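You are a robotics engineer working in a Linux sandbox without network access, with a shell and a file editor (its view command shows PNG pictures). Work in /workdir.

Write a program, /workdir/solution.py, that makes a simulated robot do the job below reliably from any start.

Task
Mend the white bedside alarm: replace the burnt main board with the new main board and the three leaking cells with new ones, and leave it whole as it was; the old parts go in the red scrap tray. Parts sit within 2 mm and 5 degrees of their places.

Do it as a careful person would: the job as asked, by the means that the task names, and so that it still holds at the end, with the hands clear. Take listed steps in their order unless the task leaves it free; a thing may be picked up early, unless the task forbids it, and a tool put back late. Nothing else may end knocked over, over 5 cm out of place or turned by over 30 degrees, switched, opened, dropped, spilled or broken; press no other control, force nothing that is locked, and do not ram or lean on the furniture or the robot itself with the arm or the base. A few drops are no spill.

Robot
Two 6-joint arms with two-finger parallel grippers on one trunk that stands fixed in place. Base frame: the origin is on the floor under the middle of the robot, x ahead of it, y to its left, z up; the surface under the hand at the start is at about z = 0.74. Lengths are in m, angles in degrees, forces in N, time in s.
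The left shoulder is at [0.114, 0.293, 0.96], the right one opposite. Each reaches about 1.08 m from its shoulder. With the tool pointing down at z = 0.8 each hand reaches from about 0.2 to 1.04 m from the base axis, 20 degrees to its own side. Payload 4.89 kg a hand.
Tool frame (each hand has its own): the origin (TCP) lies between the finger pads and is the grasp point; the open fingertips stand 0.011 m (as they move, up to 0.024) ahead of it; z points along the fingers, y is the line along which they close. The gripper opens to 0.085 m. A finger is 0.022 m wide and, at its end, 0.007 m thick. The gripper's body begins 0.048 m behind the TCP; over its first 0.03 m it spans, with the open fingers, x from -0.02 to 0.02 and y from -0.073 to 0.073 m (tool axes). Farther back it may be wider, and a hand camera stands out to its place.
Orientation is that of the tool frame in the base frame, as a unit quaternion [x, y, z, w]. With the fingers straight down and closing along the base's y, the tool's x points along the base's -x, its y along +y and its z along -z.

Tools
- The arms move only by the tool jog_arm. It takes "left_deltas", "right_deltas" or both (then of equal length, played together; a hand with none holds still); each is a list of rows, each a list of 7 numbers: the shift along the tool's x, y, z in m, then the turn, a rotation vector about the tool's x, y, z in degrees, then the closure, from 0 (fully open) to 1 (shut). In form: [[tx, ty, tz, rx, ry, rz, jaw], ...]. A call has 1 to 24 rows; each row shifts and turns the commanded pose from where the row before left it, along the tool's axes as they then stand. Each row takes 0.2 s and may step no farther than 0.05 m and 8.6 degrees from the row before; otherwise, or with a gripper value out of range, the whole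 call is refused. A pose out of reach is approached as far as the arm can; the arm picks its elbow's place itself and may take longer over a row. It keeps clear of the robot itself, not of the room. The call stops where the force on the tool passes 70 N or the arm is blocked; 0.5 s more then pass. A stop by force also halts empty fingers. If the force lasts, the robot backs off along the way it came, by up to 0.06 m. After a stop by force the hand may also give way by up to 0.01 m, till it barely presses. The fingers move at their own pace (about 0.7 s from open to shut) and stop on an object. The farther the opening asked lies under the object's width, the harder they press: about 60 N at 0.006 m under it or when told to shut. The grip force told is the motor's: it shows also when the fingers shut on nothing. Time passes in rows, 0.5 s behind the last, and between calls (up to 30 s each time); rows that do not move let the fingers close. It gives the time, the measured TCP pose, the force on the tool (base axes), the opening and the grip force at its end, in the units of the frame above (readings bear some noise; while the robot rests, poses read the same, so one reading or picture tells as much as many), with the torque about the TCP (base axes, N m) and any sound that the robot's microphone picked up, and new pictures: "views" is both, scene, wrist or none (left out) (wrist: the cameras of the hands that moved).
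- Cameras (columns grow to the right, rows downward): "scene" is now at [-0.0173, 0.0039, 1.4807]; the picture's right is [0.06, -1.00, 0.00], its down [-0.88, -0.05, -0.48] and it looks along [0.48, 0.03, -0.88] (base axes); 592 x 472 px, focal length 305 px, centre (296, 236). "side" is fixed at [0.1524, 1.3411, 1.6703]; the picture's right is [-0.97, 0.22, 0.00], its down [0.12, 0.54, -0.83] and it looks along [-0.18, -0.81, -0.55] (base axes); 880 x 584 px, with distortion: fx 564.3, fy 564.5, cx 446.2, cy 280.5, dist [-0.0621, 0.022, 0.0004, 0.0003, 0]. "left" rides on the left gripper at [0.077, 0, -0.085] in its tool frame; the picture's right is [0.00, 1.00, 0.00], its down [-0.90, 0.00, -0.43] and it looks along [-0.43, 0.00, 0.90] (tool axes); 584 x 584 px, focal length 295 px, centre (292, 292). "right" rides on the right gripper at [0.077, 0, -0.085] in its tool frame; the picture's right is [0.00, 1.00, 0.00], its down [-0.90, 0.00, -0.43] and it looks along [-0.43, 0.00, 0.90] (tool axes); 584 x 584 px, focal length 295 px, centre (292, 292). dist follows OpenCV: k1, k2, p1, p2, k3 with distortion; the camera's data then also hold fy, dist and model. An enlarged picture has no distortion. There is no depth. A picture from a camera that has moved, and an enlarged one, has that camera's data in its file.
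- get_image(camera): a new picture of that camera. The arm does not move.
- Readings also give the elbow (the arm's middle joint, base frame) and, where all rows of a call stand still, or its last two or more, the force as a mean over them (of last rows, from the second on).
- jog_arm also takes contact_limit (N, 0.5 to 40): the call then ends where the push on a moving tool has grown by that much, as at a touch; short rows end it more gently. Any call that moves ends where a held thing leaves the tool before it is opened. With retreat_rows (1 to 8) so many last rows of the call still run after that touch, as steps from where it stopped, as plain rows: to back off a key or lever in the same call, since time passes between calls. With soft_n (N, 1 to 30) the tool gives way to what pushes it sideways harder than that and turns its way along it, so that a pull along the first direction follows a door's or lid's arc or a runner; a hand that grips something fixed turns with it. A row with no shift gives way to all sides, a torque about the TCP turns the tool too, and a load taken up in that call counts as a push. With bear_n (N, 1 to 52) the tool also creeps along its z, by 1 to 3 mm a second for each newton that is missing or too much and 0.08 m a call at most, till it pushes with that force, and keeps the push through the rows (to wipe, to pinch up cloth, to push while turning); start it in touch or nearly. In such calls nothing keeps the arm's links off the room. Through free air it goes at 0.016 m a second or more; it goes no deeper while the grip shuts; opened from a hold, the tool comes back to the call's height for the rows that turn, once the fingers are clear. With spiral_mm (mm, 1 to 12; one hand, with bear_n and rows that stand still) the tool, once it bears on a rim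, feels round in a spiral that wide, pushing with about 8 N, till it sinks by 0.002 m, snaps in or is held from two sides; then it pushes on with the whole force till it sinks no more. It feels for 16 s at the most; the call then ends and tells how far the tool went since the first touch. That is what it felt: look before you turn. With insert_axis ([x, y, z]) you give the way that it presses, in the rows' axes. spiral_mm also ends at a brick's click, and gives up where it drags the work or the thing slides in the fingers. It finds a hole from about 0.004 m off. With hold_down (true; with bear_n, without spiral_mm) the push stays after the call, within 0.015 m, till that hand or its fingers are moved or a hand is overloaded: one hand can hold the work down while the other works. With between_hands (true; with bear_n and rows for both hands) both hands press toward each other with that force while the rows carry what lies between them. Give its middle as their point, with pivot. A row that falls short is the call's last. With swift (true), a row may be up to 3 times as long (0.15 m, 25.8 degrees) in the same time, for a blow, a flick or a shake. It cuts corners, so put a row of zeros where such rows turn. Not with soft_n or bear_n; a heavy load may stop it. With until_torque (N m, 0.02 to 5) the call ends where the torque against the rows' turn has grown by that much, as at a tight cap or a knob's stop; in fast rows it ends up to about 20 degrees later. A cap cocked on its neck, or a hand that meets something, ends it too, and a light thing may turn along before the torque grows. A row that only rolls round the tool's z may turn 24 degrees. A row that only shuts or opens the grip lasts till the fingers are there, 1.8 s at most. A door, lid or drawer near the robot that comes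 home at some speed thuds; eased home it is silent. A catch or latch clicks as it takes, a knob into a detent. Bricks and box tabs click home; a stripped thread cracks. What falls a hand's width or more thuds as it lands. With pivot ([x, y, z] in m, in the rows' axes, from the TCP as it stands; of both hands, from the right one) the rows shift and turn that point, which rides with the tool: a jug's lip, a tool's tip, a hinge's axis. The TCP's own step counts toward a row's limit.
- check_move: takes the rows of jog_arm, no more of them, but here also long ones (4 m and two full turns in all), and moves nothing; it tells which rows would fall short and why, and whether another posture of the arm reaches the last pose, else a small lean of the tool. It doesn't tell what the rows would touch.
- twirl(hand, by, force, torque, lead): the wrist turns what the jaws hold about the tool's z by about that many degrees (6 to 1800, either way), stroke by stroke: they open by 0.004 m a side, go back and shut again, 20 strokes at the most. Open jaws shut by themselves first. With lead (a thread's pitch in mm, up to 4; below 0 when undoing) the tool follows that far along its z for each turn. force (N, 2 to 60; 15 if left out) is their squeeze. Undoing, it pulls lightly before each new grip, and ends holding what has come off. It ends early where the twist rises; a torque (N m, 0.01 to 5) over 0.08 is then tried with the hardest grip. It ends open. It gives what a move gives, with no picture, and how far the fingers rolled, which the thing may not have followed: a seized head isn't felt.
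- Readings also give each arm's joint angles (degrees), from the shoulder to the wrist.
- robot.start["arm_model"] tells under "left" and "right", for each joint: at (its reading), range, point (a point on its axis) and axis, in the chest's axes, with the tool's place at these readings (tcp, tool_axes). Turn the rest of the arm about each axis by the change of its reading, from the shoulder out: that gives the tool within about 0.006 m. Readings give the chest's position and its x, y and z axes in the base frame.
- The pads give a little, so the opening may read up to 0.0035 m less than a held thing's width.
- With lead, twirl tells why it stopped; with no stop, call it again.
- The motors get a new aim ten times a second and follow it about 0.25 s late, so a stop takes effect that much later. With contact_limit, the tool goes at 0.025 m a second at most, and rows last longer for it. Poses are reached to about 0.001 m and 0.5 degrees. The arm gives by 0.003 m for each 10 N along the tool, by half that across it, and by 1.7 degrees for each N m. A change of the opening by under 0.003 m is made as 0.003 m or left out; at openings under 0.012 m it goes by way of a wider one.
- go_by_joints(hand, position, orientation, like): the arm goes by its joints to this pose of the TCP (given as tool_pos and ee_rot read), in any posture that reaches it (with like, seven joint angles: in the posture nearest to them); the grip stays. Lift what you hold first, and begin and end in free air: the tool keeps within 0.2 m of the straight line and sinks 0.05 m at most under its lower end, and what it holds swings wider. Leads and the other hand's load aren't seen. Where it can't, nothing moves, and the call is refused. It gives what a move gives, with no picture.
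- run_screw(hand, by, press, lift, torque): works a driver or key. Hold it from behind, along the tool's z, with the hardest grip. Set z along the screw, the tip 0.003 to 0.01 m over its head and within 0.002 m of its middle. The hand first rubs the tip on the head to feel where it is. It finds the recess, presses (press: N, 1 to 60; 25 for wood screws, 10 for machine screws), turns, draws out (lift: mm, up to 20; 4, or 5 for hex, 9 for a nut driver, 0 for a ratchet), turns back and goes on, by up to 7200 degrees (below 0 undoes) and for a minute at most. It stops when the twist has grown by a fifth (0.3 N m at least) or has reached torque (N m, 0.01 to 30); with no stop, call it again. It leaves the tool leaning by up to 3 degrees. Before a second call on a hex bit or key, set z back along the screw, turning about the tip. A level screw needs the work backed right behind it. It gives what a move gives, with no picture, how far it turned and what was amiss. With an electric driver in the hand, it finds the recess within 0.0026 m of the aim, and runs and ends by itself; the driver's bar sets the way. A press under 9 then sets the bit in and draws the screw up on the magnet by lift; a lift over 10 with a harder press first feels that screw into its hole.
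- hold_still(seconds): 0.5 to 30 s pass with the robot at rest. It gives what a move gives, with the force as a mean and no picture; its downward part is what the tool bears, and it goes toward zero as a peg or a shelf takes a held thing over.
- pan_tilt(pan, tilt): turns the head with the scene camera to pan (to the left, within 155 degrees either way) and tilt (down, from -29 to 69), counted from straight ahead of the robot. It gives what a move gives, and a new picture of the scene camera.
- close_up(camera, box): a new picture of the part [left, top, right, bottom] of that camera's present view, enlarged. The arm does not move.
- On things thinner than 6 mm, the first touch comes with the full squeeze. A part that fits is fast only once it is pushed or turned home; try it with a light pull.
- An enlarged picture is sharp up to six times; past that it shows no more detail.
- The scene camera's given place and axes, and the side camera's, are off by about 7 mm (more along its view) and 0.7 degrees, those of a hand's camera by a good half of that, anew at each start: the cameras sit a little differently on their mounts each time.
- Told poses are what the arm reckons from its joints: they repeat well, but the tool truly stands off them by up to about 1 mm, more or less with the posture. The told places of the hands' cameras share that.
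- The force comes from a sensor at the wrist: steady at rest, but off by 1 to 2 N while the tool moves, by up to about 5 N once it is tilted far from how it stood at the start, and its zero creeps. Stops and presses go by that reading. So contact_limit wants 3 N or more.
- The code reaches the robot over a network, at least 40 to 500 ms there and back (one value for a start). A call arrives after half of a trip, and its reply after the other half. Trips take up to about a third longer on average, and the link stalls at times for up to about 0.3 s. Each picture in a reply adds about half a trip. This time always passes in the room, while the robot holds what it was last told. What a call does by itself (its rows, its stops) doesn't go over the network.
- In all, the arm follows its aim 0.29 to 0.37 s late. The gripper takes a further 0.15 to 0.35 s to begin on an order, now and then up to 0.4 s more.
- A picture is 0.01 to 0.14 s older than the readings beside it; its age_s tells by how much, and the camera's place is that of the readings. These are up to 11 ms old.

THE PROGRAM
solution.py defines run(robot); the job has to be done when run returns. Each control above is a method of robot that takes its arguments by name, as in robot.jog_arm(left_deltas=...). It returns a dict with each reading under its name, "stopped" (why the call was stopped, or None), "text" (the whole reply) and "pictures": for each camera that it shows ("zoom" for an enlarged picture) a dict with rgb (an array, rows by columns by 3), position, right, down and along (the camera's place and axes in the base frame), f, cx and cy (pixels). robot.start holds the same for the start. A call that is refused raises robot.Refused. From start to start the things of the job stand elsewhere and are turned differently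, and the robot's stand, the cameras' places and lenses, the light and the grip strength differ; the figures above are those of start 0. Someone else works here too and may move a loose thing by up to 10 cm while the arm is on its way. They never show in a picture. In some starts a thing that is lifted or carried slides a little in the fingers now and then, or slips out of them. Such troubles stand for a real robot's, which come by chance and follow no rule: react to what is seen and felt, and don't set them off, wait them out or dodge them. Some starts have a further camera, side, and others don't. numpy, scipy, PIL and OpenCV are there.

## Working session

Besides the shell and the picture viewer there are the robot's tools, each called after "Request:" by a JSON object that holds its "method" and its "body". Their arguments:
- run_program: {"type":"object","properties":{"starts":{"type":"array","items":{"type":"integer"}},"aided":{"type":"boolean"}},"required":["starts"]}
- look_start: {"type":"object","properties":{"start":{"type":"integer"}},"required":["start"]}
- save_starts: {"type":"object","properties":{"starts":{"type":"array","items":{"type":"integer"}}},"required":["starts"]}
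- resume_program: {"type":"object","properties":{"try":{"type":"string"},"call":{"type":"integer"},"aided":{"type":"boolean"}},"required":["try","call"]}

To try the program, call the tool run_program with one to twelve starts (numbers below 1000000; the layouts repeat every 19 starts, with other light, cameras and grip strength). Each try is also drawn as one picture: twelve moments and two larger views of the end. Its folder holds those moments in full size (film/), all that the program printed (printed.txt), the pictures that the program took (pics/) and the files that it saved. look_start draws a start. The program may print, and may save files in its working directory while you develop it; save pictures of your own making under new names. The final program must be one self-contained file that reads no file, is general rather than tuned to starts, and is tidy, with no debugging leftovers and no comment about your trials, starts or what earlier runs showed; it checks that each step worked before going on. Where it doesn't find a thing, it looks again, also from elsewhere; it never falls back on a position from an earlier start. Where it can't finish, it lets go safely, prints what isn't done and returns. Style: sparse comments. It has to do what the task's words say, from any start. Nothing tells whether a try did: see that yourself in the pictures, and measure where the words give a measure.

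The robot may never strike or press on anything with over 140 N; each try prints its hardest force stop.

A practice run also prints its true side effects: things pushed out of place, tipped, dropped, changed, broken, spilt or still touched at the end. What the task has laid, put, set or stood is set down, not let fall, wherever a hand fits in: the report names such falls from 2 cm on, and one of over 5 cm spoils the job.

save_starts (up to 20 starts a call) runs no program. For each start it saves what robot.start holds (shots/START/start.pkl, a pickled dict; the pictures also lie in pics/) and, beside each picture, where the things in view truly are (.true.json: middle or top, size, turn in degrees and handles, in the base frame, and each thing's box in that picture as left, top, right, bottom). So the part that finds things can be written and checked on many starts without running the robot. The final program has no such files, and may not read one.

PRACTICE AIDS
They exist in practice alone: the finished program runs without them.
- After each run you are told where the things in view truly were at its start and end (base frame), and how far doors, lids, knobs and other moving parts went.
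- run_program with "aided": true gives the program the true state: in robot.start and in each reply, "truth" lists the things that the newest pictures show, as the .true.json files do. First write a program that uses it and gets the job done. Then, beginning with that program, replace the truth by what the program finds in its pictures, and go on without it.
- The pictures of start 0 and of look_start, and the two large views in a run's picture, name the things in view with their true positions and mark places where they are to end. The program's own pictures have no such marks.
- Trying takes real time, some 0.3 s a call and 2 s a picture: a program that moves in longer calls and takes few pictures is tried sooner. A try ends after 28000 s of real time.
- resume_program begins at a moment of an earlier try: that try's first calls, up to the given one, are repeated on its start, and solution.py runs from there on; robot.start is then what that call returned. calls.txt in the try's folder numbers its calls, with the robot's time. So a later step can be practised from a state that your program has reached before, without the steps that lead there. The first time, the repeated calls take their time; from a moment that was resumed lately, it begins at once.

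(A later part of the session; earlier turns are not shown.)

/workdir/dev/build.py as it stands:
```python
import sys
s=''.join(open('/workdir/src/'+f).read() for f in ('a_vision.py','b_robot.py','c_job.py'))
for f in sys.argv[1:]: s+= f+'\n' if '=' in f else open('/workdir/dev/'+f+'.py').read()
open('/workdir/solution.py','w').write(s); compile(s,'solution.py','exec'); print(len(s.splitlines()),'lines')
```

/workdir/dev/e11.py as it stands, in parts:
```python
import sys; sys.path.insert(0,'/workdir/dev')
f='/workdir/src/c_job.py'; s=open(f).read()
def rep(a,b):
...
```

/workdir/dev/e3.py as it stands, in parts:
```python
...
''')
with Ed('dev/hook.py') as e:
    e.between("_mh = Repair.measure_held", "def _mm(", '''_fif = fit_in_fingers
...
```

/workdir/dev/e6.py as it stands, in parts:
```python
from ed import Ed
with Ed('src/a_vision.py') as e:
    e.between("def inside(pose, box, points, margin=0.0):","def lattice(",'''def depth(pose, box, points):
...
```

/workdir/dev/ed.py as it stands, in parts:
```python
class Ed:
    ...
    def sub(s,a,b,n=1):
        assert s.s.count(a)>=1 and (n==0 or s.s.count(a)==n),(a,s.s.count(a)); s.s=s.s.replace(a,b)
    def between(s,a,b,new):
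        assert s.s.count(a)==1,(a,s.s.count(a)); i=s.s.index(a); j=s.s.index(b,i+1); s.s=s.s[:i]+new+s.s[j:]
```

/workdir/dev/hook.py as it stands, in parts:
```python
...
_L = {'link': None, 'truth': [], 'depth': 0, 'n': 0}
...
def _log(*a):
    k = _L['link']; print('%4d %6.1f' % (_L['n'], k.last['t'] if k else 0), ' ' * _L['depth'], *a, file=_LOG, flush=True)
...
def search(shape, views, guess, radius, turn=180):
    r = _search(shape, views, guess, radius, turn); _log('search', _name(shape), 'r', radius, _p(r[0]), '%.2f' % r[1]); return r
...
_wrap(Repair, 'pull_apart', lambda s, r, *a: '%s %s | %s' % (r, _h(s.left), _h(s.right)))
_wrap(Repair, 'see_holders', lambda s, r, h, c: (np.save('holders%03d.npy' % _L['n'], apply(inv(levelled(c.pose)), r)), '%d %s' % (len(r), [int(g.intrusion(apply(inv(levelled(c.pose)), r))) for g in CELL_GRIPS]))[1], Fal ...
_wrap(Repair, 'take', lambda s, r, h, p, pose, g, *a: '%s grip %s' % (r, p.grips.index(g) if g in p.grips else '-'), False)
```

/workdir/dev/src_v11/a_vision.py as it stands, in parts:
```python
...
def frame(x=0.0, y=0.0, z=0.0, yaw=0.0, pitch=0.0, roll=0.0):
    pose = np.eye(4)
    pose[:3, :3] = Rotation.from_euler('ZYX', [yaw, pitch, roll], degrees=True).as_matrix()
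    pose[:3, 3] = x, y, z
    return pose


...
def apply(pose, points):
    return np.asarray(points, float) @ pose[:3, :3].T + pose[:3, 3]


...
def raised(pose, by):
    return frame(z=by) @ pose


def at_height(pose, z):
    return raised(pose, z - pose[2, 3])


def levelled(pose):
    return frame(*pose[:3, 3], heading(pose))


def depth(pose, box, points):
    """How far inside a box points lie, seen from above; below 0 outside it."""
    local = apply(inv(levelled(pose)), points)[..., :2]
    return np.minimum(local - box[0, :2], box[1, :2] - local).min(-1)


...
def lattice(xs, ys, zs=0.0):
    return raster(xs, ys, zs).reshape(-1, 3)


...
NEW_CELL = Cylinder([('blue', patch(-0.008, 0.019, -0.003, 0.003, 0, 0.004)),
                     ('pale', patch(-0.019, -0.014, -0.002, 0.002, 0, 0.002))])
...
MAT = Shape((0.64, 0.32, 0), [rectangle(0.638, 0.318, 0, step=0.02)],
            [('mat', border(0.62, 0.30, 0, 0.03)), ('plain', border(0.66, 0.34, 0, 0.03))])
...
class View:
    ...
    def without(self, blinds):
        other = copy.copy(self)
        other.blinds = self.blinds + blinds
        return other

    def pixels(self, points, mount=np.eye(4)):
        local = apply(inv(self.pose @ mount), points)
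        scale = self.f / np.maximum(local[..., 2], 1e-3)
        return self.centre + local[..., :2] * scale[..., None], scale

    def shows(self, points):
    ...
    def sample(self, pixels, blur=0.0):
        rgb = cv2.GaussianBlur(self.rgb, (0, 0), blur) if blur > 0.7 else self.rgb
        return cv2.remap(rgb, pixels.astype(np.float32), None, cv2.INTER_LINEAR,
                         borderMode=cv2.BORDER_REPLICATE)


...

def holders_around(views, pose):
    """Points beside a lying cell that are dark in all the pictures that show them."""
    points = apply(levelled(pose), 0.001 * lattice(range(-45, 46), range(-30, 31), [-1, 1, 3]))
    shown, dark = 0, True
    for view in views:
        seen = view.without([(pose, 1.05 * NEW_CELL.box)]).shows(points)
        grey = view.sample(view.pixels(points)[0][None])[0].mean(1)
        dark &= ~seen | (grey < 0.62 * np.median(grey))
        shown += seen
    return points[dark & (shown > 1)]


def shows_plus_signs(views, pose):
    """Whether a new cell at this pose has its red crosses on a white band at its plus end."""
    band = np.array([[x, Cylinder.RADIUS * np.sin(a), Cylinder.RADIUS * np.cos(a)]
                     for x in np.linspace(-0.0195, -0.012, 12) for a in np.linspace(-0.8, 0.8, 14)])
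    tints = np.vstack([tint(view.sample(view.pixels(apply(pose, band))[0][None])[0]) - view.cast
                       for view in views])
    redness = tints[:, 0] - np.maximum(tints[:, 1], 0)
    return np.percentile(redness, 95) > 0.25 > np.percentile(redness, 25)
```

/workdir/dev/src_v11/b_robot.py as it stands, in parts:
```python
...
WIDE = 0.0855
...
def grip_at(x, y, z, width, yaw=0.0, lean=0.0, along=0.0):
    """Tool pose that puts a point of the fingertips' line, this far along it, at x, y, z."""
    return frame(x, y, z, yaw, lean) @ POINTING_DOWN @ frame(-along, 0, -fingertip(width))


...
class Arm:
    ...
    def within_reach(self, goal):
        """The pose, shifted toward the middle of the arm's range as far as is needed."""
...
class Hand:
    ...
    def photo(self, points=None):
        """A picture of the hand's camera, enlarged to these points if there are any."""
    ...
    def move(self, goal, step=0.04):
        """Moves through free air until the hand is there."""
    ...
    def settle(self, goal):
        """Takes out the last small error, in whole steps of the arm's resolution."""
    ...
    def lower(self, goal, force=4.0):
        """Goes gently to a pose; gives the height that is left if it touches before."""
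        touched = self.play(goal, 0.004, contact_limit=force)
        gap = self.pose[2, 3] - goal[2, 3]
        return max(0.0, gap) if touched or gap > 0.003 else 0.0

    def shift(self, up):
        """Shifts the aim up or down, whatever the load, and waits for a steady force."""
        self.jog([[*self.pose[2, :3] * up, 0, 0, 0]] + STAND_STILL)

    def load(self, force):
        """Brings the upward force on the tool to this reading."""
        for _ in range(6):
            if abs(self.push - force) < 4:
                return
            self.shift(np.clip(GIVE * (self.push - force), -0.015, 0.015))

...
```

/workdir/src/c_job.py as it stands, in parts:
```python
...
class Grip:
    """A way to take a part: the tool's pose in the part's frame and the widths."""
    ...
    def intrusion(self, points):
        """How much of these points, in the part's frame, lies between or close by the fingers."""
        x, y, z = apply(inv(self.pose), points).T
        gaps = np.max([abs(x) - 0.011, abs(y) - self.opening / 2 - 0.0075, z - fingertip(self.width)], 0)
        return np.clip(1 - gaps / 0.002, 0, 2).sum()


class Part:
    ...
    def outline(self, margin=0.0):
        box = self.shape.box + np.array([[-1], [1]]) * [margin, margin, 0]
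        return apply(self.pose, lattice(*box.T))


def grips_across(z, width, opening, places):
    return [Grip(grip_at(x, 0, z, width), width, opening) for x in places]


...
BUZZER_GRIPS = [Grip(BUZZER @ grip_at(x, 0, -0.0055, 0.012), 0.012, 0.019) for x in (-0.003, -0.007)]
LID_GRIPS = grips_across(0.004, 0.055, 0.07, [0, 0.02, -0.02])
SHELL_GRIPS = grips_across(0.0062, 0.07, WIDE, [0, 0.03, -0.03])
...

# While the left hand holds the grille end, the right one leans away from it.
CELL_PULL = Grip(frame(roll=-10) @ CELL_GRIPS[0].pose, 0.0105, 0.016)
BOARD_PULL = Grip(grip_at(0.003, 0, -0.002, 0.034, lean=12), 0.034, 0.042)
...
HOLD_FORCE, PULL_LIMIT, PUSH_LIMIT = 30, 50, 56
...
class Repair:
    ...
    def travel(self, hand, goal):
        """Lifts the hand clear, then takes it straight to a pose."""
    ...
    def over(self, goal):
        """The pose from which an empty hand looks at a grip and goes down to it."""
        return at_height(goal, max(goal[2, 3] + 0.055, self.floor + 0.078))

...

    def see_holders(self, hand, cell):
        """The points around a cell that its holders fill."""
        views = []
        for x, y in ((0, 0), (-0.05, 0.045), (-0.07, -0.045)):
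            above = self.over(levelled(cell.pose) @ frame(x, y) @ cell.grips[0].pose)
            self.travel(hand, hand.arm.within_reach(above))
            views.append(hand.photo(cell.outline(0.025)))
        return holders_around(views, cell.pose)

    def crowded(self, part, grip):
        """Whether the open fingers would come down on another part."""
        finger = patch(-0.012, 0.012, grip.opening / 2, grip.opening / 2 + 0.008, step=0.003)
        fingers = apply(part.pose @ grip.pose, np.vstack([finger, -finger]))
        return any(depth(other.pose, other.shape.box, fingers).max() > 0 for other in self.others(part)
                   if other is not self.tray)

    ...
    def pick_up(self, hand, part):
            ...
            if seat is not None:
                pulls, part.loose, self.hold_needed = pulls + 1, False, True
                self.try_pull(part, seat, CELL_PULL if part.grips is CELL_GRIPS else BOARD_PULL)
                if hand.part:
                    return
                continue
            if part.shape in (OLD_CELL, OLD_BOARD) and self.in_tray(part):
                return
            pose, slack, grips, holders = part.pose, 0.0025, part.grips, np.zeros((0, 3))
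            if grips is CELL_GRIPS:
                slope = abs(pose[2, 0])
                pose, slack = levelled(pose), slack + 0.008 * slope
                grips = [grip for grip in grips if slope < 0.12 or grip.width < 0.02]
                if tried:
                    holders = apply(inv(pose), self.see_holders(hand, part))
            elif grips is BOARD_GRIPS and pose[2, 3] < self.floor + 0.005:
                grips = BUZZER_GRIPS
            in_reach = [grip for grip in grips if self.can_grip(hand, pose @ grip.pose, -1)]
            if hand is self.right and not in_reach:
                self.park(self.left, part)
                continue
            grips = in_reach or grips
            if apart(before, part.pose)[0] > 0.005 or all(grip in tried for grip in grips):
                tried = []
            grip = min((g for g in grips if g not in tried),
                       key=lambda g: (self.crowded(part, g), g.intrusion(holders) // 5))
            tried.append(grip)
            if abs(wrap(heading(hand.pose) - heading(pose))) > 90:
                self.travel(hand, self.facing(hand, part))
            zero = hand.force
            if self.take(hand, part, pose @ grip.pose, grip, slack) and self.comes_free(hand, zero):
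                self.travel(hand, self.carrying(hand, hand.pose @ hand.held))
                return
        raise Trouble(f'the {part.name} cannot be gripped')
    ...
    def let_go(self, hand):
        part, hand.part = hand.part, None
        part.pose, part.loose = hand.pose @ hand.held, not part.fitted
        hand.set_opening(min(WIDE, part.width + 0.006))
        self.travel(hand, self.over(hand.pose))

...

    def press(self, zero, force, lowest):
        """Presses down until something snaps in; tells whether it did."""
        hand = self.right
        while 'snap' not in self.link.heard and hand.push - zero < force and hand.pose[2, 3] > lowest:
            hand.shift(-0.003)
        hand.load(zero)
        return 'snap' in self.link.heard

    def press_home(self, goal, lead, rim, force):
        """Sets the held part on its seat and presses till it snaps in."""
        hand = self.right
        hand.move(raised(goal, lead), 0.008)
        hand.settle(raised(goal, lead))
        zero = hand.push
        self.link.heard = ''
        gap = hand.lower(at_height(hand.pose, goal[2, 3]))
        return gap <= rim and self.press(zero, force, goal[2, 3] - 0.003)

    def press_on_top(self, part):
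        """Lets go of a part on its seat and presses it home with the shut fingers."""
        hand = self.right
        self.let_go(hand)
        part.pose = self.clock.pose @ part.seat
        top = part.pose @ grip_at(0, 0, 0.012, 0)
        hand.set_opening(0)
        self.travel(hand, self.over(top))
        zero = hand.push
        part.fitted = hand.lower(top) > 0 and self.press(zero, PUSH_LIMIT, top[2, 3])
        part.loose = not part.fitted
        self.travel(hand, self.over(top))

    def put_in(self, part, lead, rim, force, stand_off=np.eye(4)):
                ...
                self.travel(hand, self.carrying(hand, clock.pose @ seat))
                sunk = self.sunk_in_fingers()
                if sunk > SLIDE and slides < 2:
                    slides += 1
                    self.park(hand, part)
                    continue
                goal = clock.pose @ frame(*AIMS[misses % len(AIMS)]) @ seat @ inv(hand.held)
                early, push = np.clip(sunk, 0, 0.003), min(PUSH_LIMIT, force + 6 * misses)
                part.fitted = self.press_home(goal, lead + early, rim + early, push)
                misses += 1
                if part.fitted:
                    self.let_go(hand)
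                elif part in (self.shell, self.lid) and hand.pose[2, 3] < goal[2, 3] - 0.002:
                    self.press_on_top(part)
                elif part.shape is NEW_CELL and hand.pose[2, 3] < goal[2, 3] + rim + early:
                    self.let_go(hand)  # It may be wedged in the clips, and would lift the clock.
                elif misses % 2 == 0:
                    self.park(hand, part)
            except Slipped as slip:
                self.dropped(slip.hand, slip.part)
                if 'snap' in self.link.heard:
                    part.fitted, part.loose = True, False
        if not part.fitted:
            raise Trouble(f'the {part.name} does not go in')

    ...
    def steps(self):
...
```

```bash
cd /workdir && python3 - <<'EOF'
import sys; sys.path.insert(0,'dev')
from ed import Ed
with Ed('src/a_vision.py') as e:
    e.between("def holders_around(views, pose):","def shows_plus_signs",'''def dark_in_all(views, points):
    """Which points are dark in all the pictures that show them, and in two at least."""
    shown, dark = 0, True
    for view in views:
        seen = view.shows(points)
        grey = view.sample(view.pixels(points)[0][None])[0].mean(1)
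        dark &= ~seen | (grey < 0.62 * np.median(grey))
        shown += seen
    return dark & (shown > 1)


''')
with Ed('src/c_job.py') as e:
    e.between("    def see_holders(self, hand, cell):","    def crowded",'''    def solids_around(self, hand, cell):
        """The points around a lying cell that the black holders or the mat's edge fill."""
        views, pose = [], levelled(cell.pose)
        for x, y in ((0, 0), (-0.05, 0.045), (-0.07, -0.045)):
            self.travel(hand, hand.arm.within_reach(self.over(pose @ frame(x, y) @ cell.grips[0].pose)))
            views.append(hand.photo(cell.outline(0.025)).without([(cell.pose, 1.05 * cell.shape.box)]))
        points = apply(pose, 0.001 * lattice(range(-45, 46), range(-30, 31), [-1, 1, 3]))
        filled = (points[:, 2] < self.floor) | dark_in_all(views, points)
        return points[filled & (depth(self.mat, MAT.box, points) > 0)]

''')
    e.sub("pose, slack, grips, holders = part.pose","pose, slack, grips, solids = part.pose")
    e.sub("holders = apply(inv(pose), self.see_holders(hand, part))","solids = apply(inv(pose), self.solids_around(hand, part))")
    e.sub("g.intrusion(holders)","g.intrusion(solids)")
with Ed('dev/hook.py') as e:
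    e.sub("'see_holders'","'solids_around'")
EOF
cat > dev/pre316.py <<'EOF'
RESUME='/workdir/runs/066_start316/ck05.pkl'
def PRE(r):
    fp = Repair.free_place; steps = Repair.take_off_shell
    def bad(self, hand, part, reserved=()):
        if part is self.shell and not _L.get('done'):
            return frame(0.3905, 0.3245, self.floor, -112)
        return fp(self, hand, part, reserved)
    def tos(self):
        steps(self); _L['done'] = True
        self.shell.pose = frame(0.338, 0.314, self.floor, -116)
    Repair.free_place, Repair.take_off_shell = bad, tos
EOF
python3 dev/build.py hook pre316; grep STEP runs/066_start316/log.txt | head -8;  grep STEP runs/066_start308/log.txt | sed -n 8,10p; grep STEP runs/066_start309/log.txt | sed -n 9,11p
```

```text
1842 lines
   0    0.0  STEP 0 find the parts
  44   94.9  STEP 1 take off the lid
  70  156.4  STEP 2 scrap old cell 1
  97  214.5  STEP 3 scrap old cell 2
 113  248.3  STEP 4 scrap old cell 3
 130  283.6  STEP 5 take off the back shell
 158  353.0  STEP 6 scrap the burnt board
 184  410.0  STEP 7 fit the new board
 218  438.6  STEP 7 fit the new board
 242  471.8  STEP 8 fit the back shell
 270  513.2  STEP 9 fit new cell 1
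 215  471.8  STEP 8 fit the back shell
 241  517.0  STEP 9 fit new cell 1
 359  793.5  STEP 10 fit new cell 2
```

Request:
{"method": "resume_program", "body": {"try": "066_start316", "call": 130, "aided": true}}

```text
start 316: the program ran to its end; ended at 904 s after 305 calls; force stops 0; side effects: none; picture: runs/067_start316/film.png
truly, at the start (base frame, m): clock front case middle [0.387, 0.168, 0.759], turned -134.0 degrees; new main board middle [0.344, -0.054, 0.764], turned -91.0 degrees; clock back shell middle [0.386, 0.169, 0.775], turned -134.0 degrees; new cell middle [0.268, -0.058, 0.756], turned -54.0 degrees; new cell middle [0.248, -0.226, 0.753], turned 87.0 degrees; new cell middle [0.315, -0.243, 0.753], turned 16.0 degrees; battery bay lid middle [0.376, 0.159, 0.785], turned -134.0 degrees; red scrap tray top [0.496, -0.045, 0.755], turned 139.0 degrees; scrap tray middle [0.496, -0.045, 0.764], turned 139.0 degrees; project board middle [0.422, 0.084, 0.75], turned -91.0 degrees; leaflet middle [0.745, 0.201, 0.873], turned -89.0 degrees; teal t-shirt middle [0.594, 0.587, 0.776], its own corners (two of the hem, then the upper outer ends) [[0.539, 0.542, 0.741], [0.576, 0.658, 0.741], [0.517, 0.587, 0.744], [0.618, 0.507, 0.741]], the middle of its top edge [0.553, 0.507, 0.762], 14% lying open
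truly, at the end (base frame, m): clock front case middle [0.388, 0.175, 0.759], turned -131.0 degrees; new main board middle [0.401, 0.192, 0.767], turned -131.0 degrees; clock back shell middle [0.387, 0.176, 0.775], turned -131.0 degrees; new cell middle [0.378, 0.165, 0.784], turned -131.0 degrees; new cell middle [0.362, 0.147, 0.784], turned -131.0 degrees; battery bay lid middle [0.378, 0.165, 0.785], turned -131.0 degrees; burnt main board middle [0.529, -0.075, 0.76], turned -131.0 degrees; leaking cell middle [0.493, -0.04, 0.76], turned -41.0 degrees; leaking cell middle [0.473, -0.024, 0.76], turned -41.0 degrees; leaking cell middle [0.454, -0.006, 0.76], turned -41.0 degrees; red scrap tray top [0.496, -0.045, 0.755], turned 139.0 degrees; banana plug middle [0.416, 0.698, 0.746], turned 180.0 degrees; teal t-shirt middle [0.594, 0.587, 0.776], its own corners (two of the hem, then the upper outer ends) [[0.539, 0.542, 0.741], [0.576, 0.658, 0.741], [0.517, 0.587, 0.744], [0.618, 0.507, 0.741]], the middle of its top edge [0.553, 0.507, 0.762], 14% lying open; banana plug middle [0.454, 0.698, 0.746], turned 180.0 degrees; banana plug middle [0.374, 0.698, 0.746], turned 180.0 degrees; banana plug middle [0.336, 0.698, 0.746], turned -180.0 degrees
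Could not scrap the burnt board: the left hand cannot hold the clock.
mended
calls 435 t 903.9
```

```bash
cd /workdir && d=$(ls -d runs/*_start316 | tail -1); sed -n '/STEP 5/,/STEP 7/p' $d/log.txt | grep -v "settle\|shift" | cut -c1-175 | tail -n +14 | head -90; sed -n '/STEP 13/,$p' $d/log.txt | grep -v "settle\|shift\|search" | cut -c1-150
```

```text
 145  319.9    = squeeze True left (0.4459 0.2374 0.7761 y-131.9 p-54.5) F[0.1, -0.9, 0.3] w0.0701
 146  321.9    ! ['heard: pop'] 
 146  321.9   = pull_apart True left (0.4454 0.2374 0.7757 y-131.8 p-54.5) F[-2.0, -0.3, -0.5] w0.0701 | right (0.4253 0.2139 0.8335 y-131.8 p24.1) F[0.3, 0.4, -1.1] w0.0701
 149  329.8   = lower gap 0.0 side [0.  0.1] left (0.4412 0.2335 0.7713 y-131.7 p-9.7) F[0.7, 0.1, 1.5] w0.0701
 152  336.9  > transfer right back shell
 154  344.4    !  stopped in row 12 (right hand): TOUCH
 154  344.4   = lower gap 12.4 side [ 0.9 -0.1] right (0.4118 0.3757 0.7758 y-111.7 p24.0) F[-0.3, -0.9, 0.1] w0.0701
 157  349.6  STEP 6 scrap the burnt board
 157  349.6  > pull_out burnt board
 157  349.6   > try_pull burnt board
 157  349.6    > hold_clock
 160  358.1      search CASE r 0.015 (0.3861 0.1742 0.7507 y-132.0 p0.0) 0.85
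 160  358.1      fit CASE (0.3861 0.1744 0.7509 y-131.6 p-0.0) 1.00/0.72 ~ clock front case [0.388, 0.172, 0.759] -132.0 0
 160  358.1     = spot left clock True
 162  364.5      !  stopped in row 13 (left hand): TOUCH
 162  364.5     = lower gap 9.8 side [ 0.6 -0.5] left (0.4314 0.2243 0.7827 y-131.6 p-59.7) F[-2.7, -0.6, 0.5] w0.0851
 167  376.4      search CASE r 0.015 (0.3861 0.1744 0.7507 y-131.6 p0.0) 0.85
 167  376.4      fit CASE (0.3861 0.1742 0.7507 y-131.6 p-0.0) 1.00/0.80 ~ clock front case [0.388, 0.172, 0.759] -132.0 0
 167  376.4     = spot left clock True
 169  382.9      !  stopped in row 14 (left hand): TOUCH
 169  382.9     = lower gap 9.4 side [-0.  -0.6] left (0.4307 0.2240 0.7823 y-130.6 p-59.9) F[-1.2, -0.4, 0.9] w0.0851
 173  393.2      search CASE r 0.015 (0.3861 0.1742 0.7507 y-131.6 p0.0) 0.86
 173  393.2      fit CASE (0.3861 0.1745 0.7510 y-131.6 p-0.0) 1.00/0.81 ~ clock front case [0.388, 0.172, 0.759] -132.0 0
 173  393.2     = spot left clock True
 175  399.8      !  stopped in row 15 (left hand): TOUCH
 175  399.8     = lower gap 9.5 side [-0.7 -0.2] left (0.4301 0.2246 0.7824 y-131.1 p-60.1) F[-1.6, -1.2, 2.3] w0.0851
 175  399.8     EXC hold_clock the left hand cannot hold the clock
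 175  399.8    EXC try_pull the left hand cannot hold the clock
 175  399.8   EXC pull_out the left hand cannot hold the clock
 178  408.6  STEP 6 scrap the burnt board
 178  408.6  > look_again
 181  408.6   search CASE r 0.5 (0.3865 0.1740 0.7507 y-131.6 p0.0) 0.82
 181  408.6   search TRAY r 0.5 (0.4961 -0.0425 0.7510 y-40.7 p0.0) 0.91
 181  408.6   search LID r 0.5 (0.3186 0.0482 0.7507 y-133.3 p0.0) 0.91
 181  408.6   search SHELL r 0.5 (0.3886 0.3229 0.7507 y-111.7 p0.0) 0.63
 181  408.6   search NEW_BOARD r 0.5 (0.3474 -0.0542 0.7590 y-90.0 p0.0) 0.81
 181  408.6   search NEW_CELL r 0.5 (0.2642 -0.2302 0.7540 y168.0 p-0.0) 0.71
 181  408.6   search NEW_CELL r 0.5 (0.2722 -0.0606 0.7540 y-144.0 p0.0) 0.51
 181  408.6   search NEW_CELL r 0.5 (0.3234 -0.2510 0.7540 y-78.0 p0.0) 0.44
 181  408.6  > pull_out burnt board
 181  408.6   > try_pull burnt board
 181  408.6    > hold_clock
 181  408.6     > move_clock
 181  408.6      > transfer right clock
 181  408.6       > pick_up right clock
 184  434.0          search CASE r 0.015 (0.3865 0.1740 0.7507 y-131.6 p0.0) 0.67
 184  434.0          fit CASE (0.3866 0.1737 0.7505 y-132.0 p-0.0) 0.97/0.66 ~ clock front case [0.388, 0.172, 0.759] -132.0 0
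 184  434.0         = spot right clock True
 186  436.8         fit CASE (0.3867 0.1734 0.7507 y-132.0 p-0.0) 0.98/0.98 ~ clock front case [0.388, 0.172, 0.759] -132.0 0
 186  436.8        = measure_loose (0.3867 0.1734 0.7507 y-132.0 p-0.0)
 187  441.8         = lower gap 0.0 side [ 0.  -0.6] right (0.3573 0.1401 0.7704 y-132.1 p0.0) F[0.0, 0.9, 0.0] w0.0848
 189  445.1         = squeeze True right (0.3572 0.1401 0.7716 y-132.1 p0.0) F[-1.4, -0.8, 1.9] w0.0701
 189  445.1        = take True grip 0
 190  446.6        = comes_free True 1.1
 192  450.0        !  stopped in row 4 (right hand): TOUCH
 192  450.0       = lower gap 12.1 side [ 0.5 -0.2] right (0.3949 0.1073 0.7717 y-131.5 p-0.0) F[-0.1, -0.7, 1.3] w0.0701
 198  462.8      search CASE r 0.015 (0.4231 0.1416 0.7507 y-130.8 p0.0) 0.86
 198  462.8      fit CASE (0.4230 0.1418 0.7508 y-130.9 p-0.0) 1.00/1.00 ~ clock front case [0.425, 0.14, 0.759] -131.0 0
 198  462.8     = spot left clock True
 200  469.7     = lower gap 0.0 side [-0.8 -0. ] left (0.4662 0.1926 0.7737 y-130.6 p-60.0) F[-2.0, -0.4, 1.2] w0.0851
 203  474.6     = squeeze True left (0.4671 0.1929 0.7719 y-130.1 p-60.4) F[-2.2, -0.2, 2.1] w0.0701
 208  483.0     search CASE r 0.015 (0.4230 0.1426 0.7507 y-130.9 p0.0) 0.69
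 208  483.0     fit CASE (0.4229 0.1422 0.7508 y-131.2 p-0.0) 0.98/0.77 ~ clock front case [0.424, 0.141, 0.759] -131.0 0
 208  483.0    = spot right clock True
 209  488.9     = lower gap 0.0 side [-0.1  0.1] right (0.4323 0.1532 0.7831 y-131.0 p12.1) F[0.1, 0.5, -0.4] w0.0419
 210  490.7     = squeeze True right (0.4324 0.1530 0.7835 y-130.9 p12.1) F[2.6, 0.3, -0.7] w0.0339
 210  490.7    = take True grip -
 210  490.7    > pull
 214  497.7      ! ['heard: pop'] 
 218  504.0    = pull True left (0.4686 0.1934 0.7705 y-130.5 p-60.3) F[-2.6, 1.2, 24.1] w0.0701 | right (0.4325 0.1529 0.8073 y-131.0 p12.1) F[0.4, 0.2, -1.5] w0.0339
 218  504.0  > transfer right burnt board
 220  506.3    search TRAY r 0.015 (0.4945 -0.0441 0.7510 y-41.3 p0.0) 0.49
 220  506.3   = spot right scrap tray True
 222  512.8    !  stopped in row 10 (right hand): TOUCH
 222  512.8   = lower gap 11.4 side [ 0.1 -0.3] right (0.5257 -0.0787 0.7798 y-131.1 p5.2) F[-0.1, -0.1, -0.6] w0.0339
 225  518.9  STEP 7 fit the new board
 416  867.3  STEP 13 check the tray
 418  869.6  = spot right scrap tray True
 418  869.6  STEP 14 check the clock
 418  869.6  > finish
 420  873.5    fit CLOSED_CLOCK (0.4246 0.1431 0.7507 y-131.2 p-0.0) 0.95/0.59 ~ clock front case [0.426, 0.142, 0.759] -131.0 0
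 420  873.5   = spot right clock True
 420  873.5   > move_clock
 420  873.5    > transfer right clock
 420  873.5     > pick_up right clock
 423  877.9        fit CLOSED_CLOCK (0.4249 0.1435 0.7507 y-131.2 p-0.0) 0.88/0.69 ~ clock front case [0.426, 0.142, 0.759] -131.0 0
 423  877.9       = spot right clock True
 425  880.7       fit CLOSED_CLOCK (0.4249 0.1434 0.7507 y-131.2 p-0.0) 0.93/0.93 ~ clock front case [0.426, 0.142, 0.759] -131.0 0
 425  880.7      = measure_loose (0.4249 0.1434 0.7507 y-131.2 p-0.0)
 426  885.6       = lower gap 0.0 side [ 1.  -0.6] right (0.3969 0.1097 0.7716 y-131.3 p-0.2) F[0.1, 0.8, -0.1] w0.0851
 428  888.9       = squeeze True right (0.3957 0.1099 0.7718 y-131.3 p-0.2) F[0.1, 0.4, -0.3] w0.0701
 428  888.9      = take True grip 0
 429  890.5      = comes_free True 1.7
 431  893.9      !  stopped in row 4 (right hand): TOUCH
 431  893.9     = lower gap 12.4 side [ 0.4 -0.2] right (0.3581 0.1425 0.7722 y-131.4 p-0.1) F[0.0, 0.5, -1.8] w0.0701
```

```bash
cd /workdir; cat > dev/pre308.py <<'EOF'
RESUME='/workdir/runs/066_start308/ck08.pkl'
def PRE(r):
    r.shell.pose = frame(0.635, 0.27, r.floor, -92)
    r.lid.pose = frame(0.03, 0.09) @ r.lid.pose
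    r.new_cells[1].pose = frame(-0.07, 0.06) @ r.new_cells[1].pose
    r.tray.pose = frame(0.0, -0.09) @ r.tray.pose
EOF
python3 dev/build.py hook pre308
```

```text
1837 lines
```

Request:
{"method": "resume_program", "body": {"try": "066_start308", "call": 242, "aided": true}}

```text
start 308: the program ran to its end; ended at 748 s after 182 calls; force stops 0; side effects: none; picture: runs/068_start308/film.png
truly, at the start (base frame, m): clock front case middle [0.345, 0.077, 0.759], turned -79.0 degrees; new main board middle [0.349, -0.05, 0.764], turned -94.0 degrees; clock back shell middle [0.344, 0.076, 0.775], turned -79.0 degrees; new cell middle [0.397, -0.066, 0.756], turned 131.0 degrees; new cell middle [0.475, -0.128, 0.756], turned 59.0 degrees; new cell middle [0.269, -0.182, 0.756], turned 153.0 degrees; battery bay lid middle [0.346, 0.063, 0.785], turned -79.0 degrees; red scrap tray top [0.513, 0.047, 0.755], turned -24.0 degrees; leaflet middle [0.772, 0.231, 0.873], turned -99.0 degrees; project board middle [0.433, 0.084, 0.75], turned -94.0 degrees; scrap tray middle [0.513, 0.047, 0.764], turned -24.0 degrees; folded grey t-shirt middle [0.664, -0.441, 0.769], turned -89.0 degrees
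truly, at the end (base frame, m): clock front case middle [0.343, 0.079, 0.759], turned -75.0 degrees; new main board middle [0.336, 0.099, 0.767], turned -75.0 degrees; clock back shell middle [0.341, 0.078, 0.775], turned -75.0 degrees; new cell middle [0.345, 0.065, 0.784], turned -75.0 degrees; new cell middle [0.339, 0.088, 0.784], turned -75.0 degrees; new cell middle [0.351, 0.041, 0.784], turned -76.0 degrees; battery bay lid middle [0.345, 0.065, 0.785], turned -75.0 degrees; burnt main board middle [0.47, 0.066, 0.76], turned -115.0 degrees; leaking cell middle [0.514, 0.047, 0.76], turned -23.0 degrees; leaking cell middle [0.543, 0.035, 0.76], turned -23.0 degrees; leaking cell middle [0.563, 0.025, 0.76], turned -24.0 degrees; red scrap tray top [0.513, 0.047, 0.755], turned -24.0 degrees; teal t-shirt middle [0.594, 0.637, 0.776], its own corners (two of the hem, then the upper outer ends) [[0.539, 0.592, 0.741], [0.576, 0.708, 0.741], [0.517, 0.637, 0.744], [0.618, 0.557, 0.741]], the middle of its top edge [0.553, 0.557, 0.762], 14% lying open; banana plug middle [0.416, 0.748, 0.746], turned 180.0 degrees; banana plug middle [0.454, 0.748, 0.746], turned 180.0 degrees; banana plug middle [0.416, -0.502, 0.746], turned 0.0 degrees
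mended
calls 424 t 748.1
```

```bash
cd /workdir && d=$(ls -d runs/*_start308 | tail -1); grep "STEP\|search\|find\|EXC\|look_again\|False\|fit SHELL\|fit LID" $d/log.txt | cut -c1-150 | head -90
```

```text
 242  471.8  STEP 8 fit the back shell
 245  476.4      search SHELL r 0.018 (0.6366 0.2828 0.7508 y-94.4 p0.0) 0.31
 247  478.1      search SHELL r 0.018 (0.6366 0.2948 0.7508 y-94.4 p0.0) 0.31
 249  480.0      search SHELL r 0.018 (0.6358 0.2900 0.7508 y-94.4 p0.0) 0.31
 252  484.0     fit SHELL (0.6405 0.2940 0.7407 y-93.7 p0.4) 0.26/0.18 ~ clock back shell [0.517, 0.238, 0.765] -100.0 0
 253  484.0      search SHELL r 0.018 (0.6366 0.2756 0.7508 y-94.4 p0.0) 0.29
 255  485.8      search SHELL r 0.018 (0.6382 0.2868 0.7508 y-93.6 p0.0) 0.30
 258  489.4     fit SHELL (0.6378 0.2888 0.7461 y-93.7 p0.3) 0.26/0.15 ~ clock back shell [0.517, 0.238, 0.765] -100.0 0
 259  489.4      search SHELL r 0.018 (0.6374 0.2988 0.7508 y-94.4 p0.0) 0.31
 261  491.2      search SHELL r 0.018 (0.6350 0.2836 0.7508 y-93.6 p0.0) 0.30
 263  492.9      search SHELL r 0.018 (0.6358 0.2956 0.7508 y-93.6 p0.0) 0.32
 265  494.7      search SHELL r 0.018 (0.6358 0.2908 0.7508 y-94.4 p0.0) 0.30
 268  498.6     fit SHELL (0.6383 0.2935 0.7433 y-93.7 p0.3) 0.26/0.17 ~ clock back shell [0.517, 0.238, 0.765] -100.0 0
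 269  498.6      search SHELL r 0.018 (0.6398 0.2764 0.7508 y-94.4 p0.0) 0.13
 269  498.6     = spot right back shell False
 269  498.6     > find right back shell 1
 271  501.1      search SHELL r 0.2 (0.5179 0.2391 0.7508 y-98.7 p0.0) 0.70
 271  501.1      search SHELL r 0.2 (0.5137 0.2411 0.7398 y-98.7 p0.0) 0.51
 271  501.1      search SHELL r 0.2 (0.5220 0.2370 0.7608 y-98.7 p0.0) 0.66
 271  501.1      search SHELL r 0.2 (0.5282 0.2391 0.7788 y-98.7 p0.0) 0.44
 273  505.7      search SHELL r 0.018 (0.5171 0.2375 0.7508 y-99.5 p0.0) 0.91
 275  507.6     fit SHELL (0.5173 0.2375 0.7514 y-99.6 p0.2) 1.00/0.98 ~ clock back shell [0.517, 0.238, 0.765] -100.0 0
 281  519.1    search CASE r 0.015 (0.3405 0.0782 0.7508 y-98.7 p0.0) 0.31
 299  543.5  STEP 9 fit new cell 1
 303  552.0      search NEW_CELL r 0.018 (0.2702 -0.1813 0.7540 y62.4 p-0.0) 0.87
 312  567.4    search OPEN_BAY r 0.015 (0.3349 0.0798 0.7508 y-101.2 p0.0) 0.44
 322  580.0  STEP 10 fit new cell 2
 325  586.0      search NEW_CELL r 0.018 (0.3906 -0.0501 0.7540 y-45.6 p0.0) 0.03
 325  586.0     = spot right new cell 2 False
 325  586.0     > find right new cell 2 1
 327  588.1      search NEW_CELL r 0.2 (0.4754 -0.1285 0.7561 y-27.6 p0.0) 0.53
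 327  588.1      search NEW_CELL r 0.2 (0.4770 -0.1301 0.7451 y-27.6 p0.0) 0.53
 327  588.1      search NEW_CELL r 0.2 (0.4002 -0.0661 0.7661 y38.4 p-0.0) 0.73
 327  588.1      search NEW_CELL r 0.2 (0.4066 -0.0677 0.7841 y38.4 p-0.0) 0.61
 330  599.1      search NEW_CELL r 0.018 (0.4018 -0.0661 0.7661 y41.4 p-0.0) 0.82
 340  616.2    search OPEN_BAY r 0.015 (0.3399 0.0791 0.7508 y-98.7 p0.0) 0.44
 348  626.6  STEP 11 fit new cell 3
 351  631.8      search NEW_CELL r 0.018 (0.3998 -0.0637 0.7540 y44.4 p-0.0) 0.00
 351  631.8     = spot right new cell 3 False
 351  631.8     > find right new cell 3 1
 353  634.1      search NEW_CELL r 0.2 (0.4766 -0.1293 0.7561 y-27.6 p0.0) 0.66
 353  634.1      search NEW_CELL r 0.2 (0.4782 -0.1341 0.7451 y-27.6 p0.0) 0.66
 353  634.1      search NEW_CELL r 0.2 (0.4766 -0.1245 0.7661 y-33.6 p0.0) 0.65
 353  634.1      search NEW_CELL r 0.2 (0.4750 -0.1165 0.7841 y-33.6 p0.0) 0.56
 356  645.2      search NEW_CELL r 0.018 (0.4710 -0.1293 0.7451 y-30.6 p0.0) 0.76
 366  663.3    search OPEN_BAY r 0.015 (0.3349 0.0800 0.7508 y-101.0 p0.0) 0.46
 374  673.3  STEP 12 fit the lid
 377  678.3      search LID r 0.018 (0.3923 0.4337 0.7508 y-92.0 p0.0) 0.21
 377  678.3     = spot right lid False
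 377  678.3     > find right lid 1
 379  680.5      search LID r 0.2 (0.3803 0.3377 0.7508 y-102.0 p0.0) 0.91
 379  680.5      search LID r 0.2 (0.3803 0.3377 0.7398 y-102.0 p0.0) 0.80
 379  680.5      search LID r 0.2 (0.3803 0.3361 0.7608 y-102.0 p0.0) 0.84
 379  680.5      search LID r 0.2 (0.3803 0.3361 0.7788 y-107.8 p0.0) 0.50
 381  684.5      search LID r 0.018 (0.3803 0.3369 0.7508 y-103.4 p0.0) 0.87
 383  686.3     fit LID (0.3800 0.3372 0.7514 y-102.4 p-0.6) 1.00/1.00 ~ battery bay lid [0.38, 0.338, 0.758] -102.0 0
 389  697.7    search OPEN_BAY r 0.015 (0.3404 0.0770 0.7508 y-99.5 p0.0) 0.27
 404  717.2  STEP 13 check the tray
 406  719.5   search TRAY r 0.015 (0.4982 -0.0447 0.7510 y162.1 p-0.0) 0.04
 406  719.5  = spot right scrap tray False
 406  719.5  > find right scrap tray 0
 407  719.5   search TRAY r 0.13 (0.5097 0.0492 0.7508 y155.2 p-0.0) 0.54
 407  719.5   search TRAY r 0.13 (0.5118 0.0536 0.7398 y157.0 p-0.0) 0.42
 409  722.1   search TRAY r 0.015 (0.5113 0.0476 0.7508 y157.1 p-0.0) 0.75
 409  722.1  search OLD_BOARD r 0.08 (0.4699 0.0650 0.7568 y-114.9 p-0.0) 0.83
 409  722.1  search OLD_CELL r 0.08 (0.5433 0.0343 0.7601 y-112.9 p-0.0) 0.65
 409  722.1  search OLD_CELL r 0.08 (0.5126 0.0463 0.7601 y-112.9 p-0.0) 0.59
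 409  722.1  search OLD_CELL r 0.08 (0.4819 0.0596 0.7601 y62.1 p-0.0) 0.58
 409  722.1  STEP 14 check the clock
 411  725.2    search CLOSED_CLOCK r 0.015 (0.3415 0.0775 0.7508 y-99.7 p0.0) 0.90
 414  728.8        search CLOSED_CLOCK r 0.015 (0.3408 0.0779 0.7508 y-99.4 p0.0) 0.58
```

```bash
cd /workdir; python3 dev/build.py hook "RESUME='/workdir/runs/066_start309/ck09.pkl'" LAST=9
```

```text
1833 lines
```

Request:
{"method": "resume_program", "body": {"try": "066_start309", "call": 241, "aided": true}}

```text
start 309: the program ran to its end; ended at 634 s after 54 calls; force stops 0; side effects: none; picture: runs/069_start309/film.png
truly, at the start (base frame, m): clock front case middle [0.395, 0.15, 0.759], turned -96.0 degrees; new main board middle [0.345, -0.067, 0.764], turned -89.0 degrees; clock back shell middle [0.393, 0.15, 0.775], turned -96.0 degrees; new cell middle [0.288, -0.159, 0.756], turned 100.0 degrees; new cell middle [0.419, 0.017, 0.756], turned 129.0 degrees; new cell middle [0.37, -0.26, 0.745], turned -89.0 degrees; battery bay lid middle [0.391, 0.136, 0.785], turned -96.0 degrees; red scrap tray top [0.496, -0.13, 0.755], turned -89.0 degrees; scrap tray middle [0.496, -0.13, 0.764], turned -89.0 degrees; leaflet middle [0.754, 0.058, 0.873], turned -85.0 degrees; teal t-shirt middle [0.594, 0.587, 0.776], its own corners (two of the hem, then the upper outer ends) [[0.539, 0.542, 0.741], [0.576, 0.658, 0.741], [0.517, 0.587, 0.744], [0.618, 0.507, 0.741]], the middle of its top edge [0.553, 0.507, 0.762], 14% lying open; project board middle [0.417, 0.074, 0.75], turned -89.0 degrees
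truly, at the end (base frame, m): clock front case middle [0.401, 0.155, 0.759], turned -95.0 degrees; new main board middle [0.401, 0.177, 0.767], turned -95.0 degrees; clock back shell middle [0.399, 0.155, 0.775], turned -95.0 degrees; new cell middle [0.289, -0.158, 0.756], turned 100.0 degrees; new cell middle [0.419, 0.017, 0.756], turned 129.0 degrees; new cell middle [0.396, 0.117, 0.784], turned 85.0 degrees; battery bay lid middle [0.331, 0.02, 0.758], turned -96.0 degrees; burnt main board middle [0.499, -0.174, 0.76], turned -179.0 degrees; leaking cell middle [0.496, -0.124, 0.76], turned -89.0 degrees; leaking cell middle [0.497, -0.102, 0.76], turned -89.0 degrees; leaking cell middle [0.496, -0.072, 0.76], turned -89.0 degrees; red scrap tray top [0.496, -0.13, 0.755], turned -89.0 degrees; teal t-shirt middle [0.594, 0.587, 0.776], its own corners (two of the hem, then the upper outer ends) [[0.539, 0.542, 0.741], [0.576, 0.658, 0.741], [0.517, 0.587, 0.744], [0.618, 0.507, 0.741]], the middle of its top edge [0.553, 0.507, 0.762], 14% lying open; banana plug middle [0.416, 0.698, 0.746], turned 180.0 degrees; banana plug middle [0.454, 0.698, 0.746], turned 180.0 degrees; banana plug middle [0.374, 0.698, 0.746], turned 180.0 degrees
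NOT DONE
calls 295 t 634.0
```

```bash
cd /workdir && d=$(ls -d runs/*_start309 | tail -1); grep "STEP\|solids\|take\|lower\|EXC\|measure\|press_home" $d/log.txt | cut -c1-190 | head -40; python3 - <<'EOF'
import glob,re,numpy as np,collections
d=collections.defaultdict(list)
for f in glob.glob('/workdir/runs/05[34]_*/log.txt')+glob.glob('/workdir/runs/066_*/log.txt'):
    step=None
    for l in open(f):
        m=re.search(r'STEP \d+ (.*)',l)
        if m: step=re.sub(r' \d','',m[1])
        m=re.search(r'held sunk (\S+) (\S+)',l)
        if m: d[step].append((float(m[1]),float(m[2]),f.split('/')[3]))
for k,v in d.items():
    a=np.array([x[:2] for x in v]); print(k,len(a),np.percentile(a[:,0],[0,10,50,90,100]).round(1),np.percentile(a[:,1],[0,10,50]).round(2),[x for x in v if x[0]>2.2 or x[1]<=.4])
EOF
```

```text
 241  517.0  STEP 9 fit new cell 1
 246  525.2    = measure_loose (0.3699 -0.2599 0.7450 y0.6 p-0.0)
 247  530.0     = lower gap 9.7 side [1.2 1.1] right (0.3711 -0.2588 0.7751 y-5.0 p0.1) F[0.1, 0.4, -0.2] w0.0177
 249  533.7    = take False grip 0
 253  537.8    = measure_loose (0.3699 -0.2600 0.7448 y0.7 p-0.0)
 259  552.6    = solids_around 4974 [476, 2513, 0, 344, 353, 344, 413, 396, 396, 0, 273, 344, 383, 344, 431, 14, 3941, 0, 4961, 0]
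 262  563.3     = lower gap 0.0 side [ 0.2 -0.1] right (0.3702 -0.2676 0.7626 y90.6 p0.1) F[0.6, 0.5, -0.4] w0.0524
 263  564.9    = take True grip 2
 268  582.9    = lower gap 11.5 side [ 0.3 -0.2] right (0.4839 0.0044 0.7734 y1.4 p-0.0) F[0.5, 1.5, -0.2] w0.0444
 275  594.6    = measure_loose (0.4917 0.0038 0.7560 y-88.8 p-0.0)
 276  599.5     = lower gap 0.0 side [-0.1  0.1] right (0.4916 0.0039 0.7767 y-88.5 p-0.0) F[0.6, 0.8, -1.1] w0.0172
 277  601.2    = take True grip 0
 285  615.2    = lower gap 4.9 side [0.6 0.4] right (0.3943 0.1170 0.8093 y174.8 p-0.2) F[0.7, 0.9, -1.4] w0.0100
 291  624.7   = press_home True off [1.4 0.5 0.4]
fit the new board 23 [-1.5 -0.6 -0.4  0.5  0.8] [0.67 0.75 0.92] []
fit the back shell 24 [-0.8 -0.7 -0.5 -0.1  4.3] [0.53 0.65 0.84] [(4.3, 0.82, '054_start133')]
fit new cell 70 [-1.8 -1.1 -0.4  0.4  1.6] [0.56 0.83 0.94] []
fit the lid 24 [-0.7 -0.5 -0.   0.2  2.7] [0.59 0.75 0.92] [(2.7, 0.89, '053_start126')]
```

```bash
cd /workdir && python3 - <<'EOF'
import sys; sys.path.insert(0,'dev')
from ed import Ed
with Ed('src/c_job.py') as e:
    e.between("    def press(self, zero, force, lowest):","    def press_on_top",'''    def press(self, zero, force, lowest):
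        """Presses down until something snaps in; gives 'home', 'stuck' or 'missed'."""
        hand = self.right
        while 'snap' not in self.link.heard and hand.push - zero < force and hand.pose[2, 3] > lowest:
            hand.shift(-0.003)
        resisted = hand.push - zero > 4
        hand.load(zero)
        return 'home' if 'snap' in self.link.heard else 'stuck' if resisted else 'missed'

    def press_home(self, goal, lead, rim, force):
        """Sets the held part on its seat and presses it, unless it touches too early."""
        hand = self.right
        hand.move(raised(goal, lead), 0.008)
        hand.settle(raised(goal, lead))
        zero = hand.push
        self.link.heard = ''
        gap = hand.lower(at_height(hand.pose, goal[2, 3]))
        return self.press(zero, force, goal[2, 3] - 0.003) if gap <= rim else 'missed'

''')
    e.sub("part.fitted = hand.lower(top) > 0 and self.press(zero, PUSH_LIMIT, top[2, 3])","part.fitted = hand.lower(top) > 0 and self.press(zero, PUSH_LIMIT, top[2, 3]) == 'home'")
    e.between("                part.fitted = self.press_home(goal","                elif misses % 2 == 0:",'''                outcome = self.press_home(goal, lead + early, rim + early, push)
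                part.fitted, misses = outcome == 'home', misses + 1
                slid = hand.pose[2, 3] < goal[2, 3] - 0.002
                if outcome == 'stuck' and slid and part in (self.shell, self.lid):
                    self.press_on_top(part)
                elif part.fitted or (outcome == 'stuck' and part.shape is NEW_CELL):
                    self.let_go(hand)  # A wedged cell would lift the clock.
''')
    e.between("LID_GRIPS = ","\n# While the left",'''LID_GRIPS = (grips_across(0.004, 0.055, 0.07, [0, 0.02, -0.02])
             + grips_across(0.004, 0.055, 0.06, [0.032, -0.032, 0])
             + [Grip(grip_at(0, y, 0.004, 0.075, yaw=90), 0.075, 0.081) for y in (0, 0.02, -0.02)])
SHELL_GRIPS = (grips_across(0.0062, 0.07, WIDE, [0, 0.03, -0.03])
               + grips_across(0.0062, 0.07, 0.075, [0.066, -0.066, 0]))
CLOCK_GRIPS = (grips_across(0.004, 0.07, WIDE, [0.044, -0.044])
               + grips_across(0.004, 0.07, 0.075, [0.044, -0.044]))
''')
EOF
sed -n '/def put_in/,/def fit_board/p' src/c_job.py | tail -24
python3 - <<'EOF'
import glob,re,collections
z=collections.Counter()
for f in glob.glob('/workdir/runs/0[3-6]*/log.txt'):
    for l in open(f):
        m=re.search(r'~ (clock front case|battery bay lid|clock back shell|new main board|red scrap tray) \[(\S+), (\S+), (\S+)\]',l)
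        if m and float(m[4])<{'clock front case':.757,'battery bay lid':.756,'clock back shell':.763,'new main board':.754,'red scrap tray':.753}[m[1]]: z[f.split('/')[3],m[1],m[4]]+=1
print(z)
EOF
```

```text
                sunk = self.sunk_in_fingers()
                if sunk > SLIDE and slides < 2:
                    slides += 1
                    self.park(hand, part)
                    continue
                goal = clock.pose @ frame(*AIMS[misses % len(AIMS)]) @ seat @ inv(hand.held)
                early, push = np.clip(sunk, 0, 0.003), min(PUSH_LIMIT, force + 6 * misses)
                outcome = self.press_home(goal, lead + early, rim + early, push)
                part.fitted, misses = outcome == 'home', misses + 1
                slid = hand.pose[2, 3] < goal[2, 3] - 0.002
                if outcome == 'stuck' and slid and part in (self.shell, self.lid):
                    self.press_on_top(part)
                elif part.fitted or (outcome == 'stuck' and part.shape is NEW_CELL):
                    self.let_go(hand)  # A wedged cell would lift the clock.
                elif misses % 2 == 0:
                    self.park(hand, part)
            except Slipped as slip:
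                self.dropped(slip.hand, slip.part)
                if 'snap' in self.link.heard:
                    part.fitted, part.loose = True, False
        if not part.fitted:
            raise Trouble(f'the {part.name} does not go in')

    def fit_board(self):
Counter()
```

```bash
cd /workdir && cat > dev/pre_shift.py <<'EOF'
RESUME='/workdir/runs/066_start308/ck08.pkl'
_done=set()
def PRE(r):
    sif, take = Repair.sunk_in_fingers, Repair.take
    def s(self):
        v = sif(self); p = self.right.part
        if p.name not in _done:
            _done.add(p.name)
            d = {'back shell': (0.0, -0.03), 'new cell 1': (0.06, 0.0), 'new cell 2': (-0.045, 0.0), 'lid': (0.03, -0.06)}.get(p.name)
            if d: self.clock.pose = self.clock.pose @ frame(*d); _log('FAKE SHIFT', d)
        return v
    def t(self, hand, part, pose, grip, slack):
        k = {'back shell': 3, 'lid': 6, 'clock': 2}.get(part.name, 0)
        if ('g', part.name) not in _done and grip in part.grips and part.grips.index(grip) < k:
            _log('FAKE BLOCKED'); return False
        _done.add(('g', part.name)); return take(self, hand, part, pose, grip, slack)
    Repair.sunk_in_fingers, Repair.take = s, t
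EOF
python3 dev/build.py hook pre_shift
```

```text
1852 lines
```

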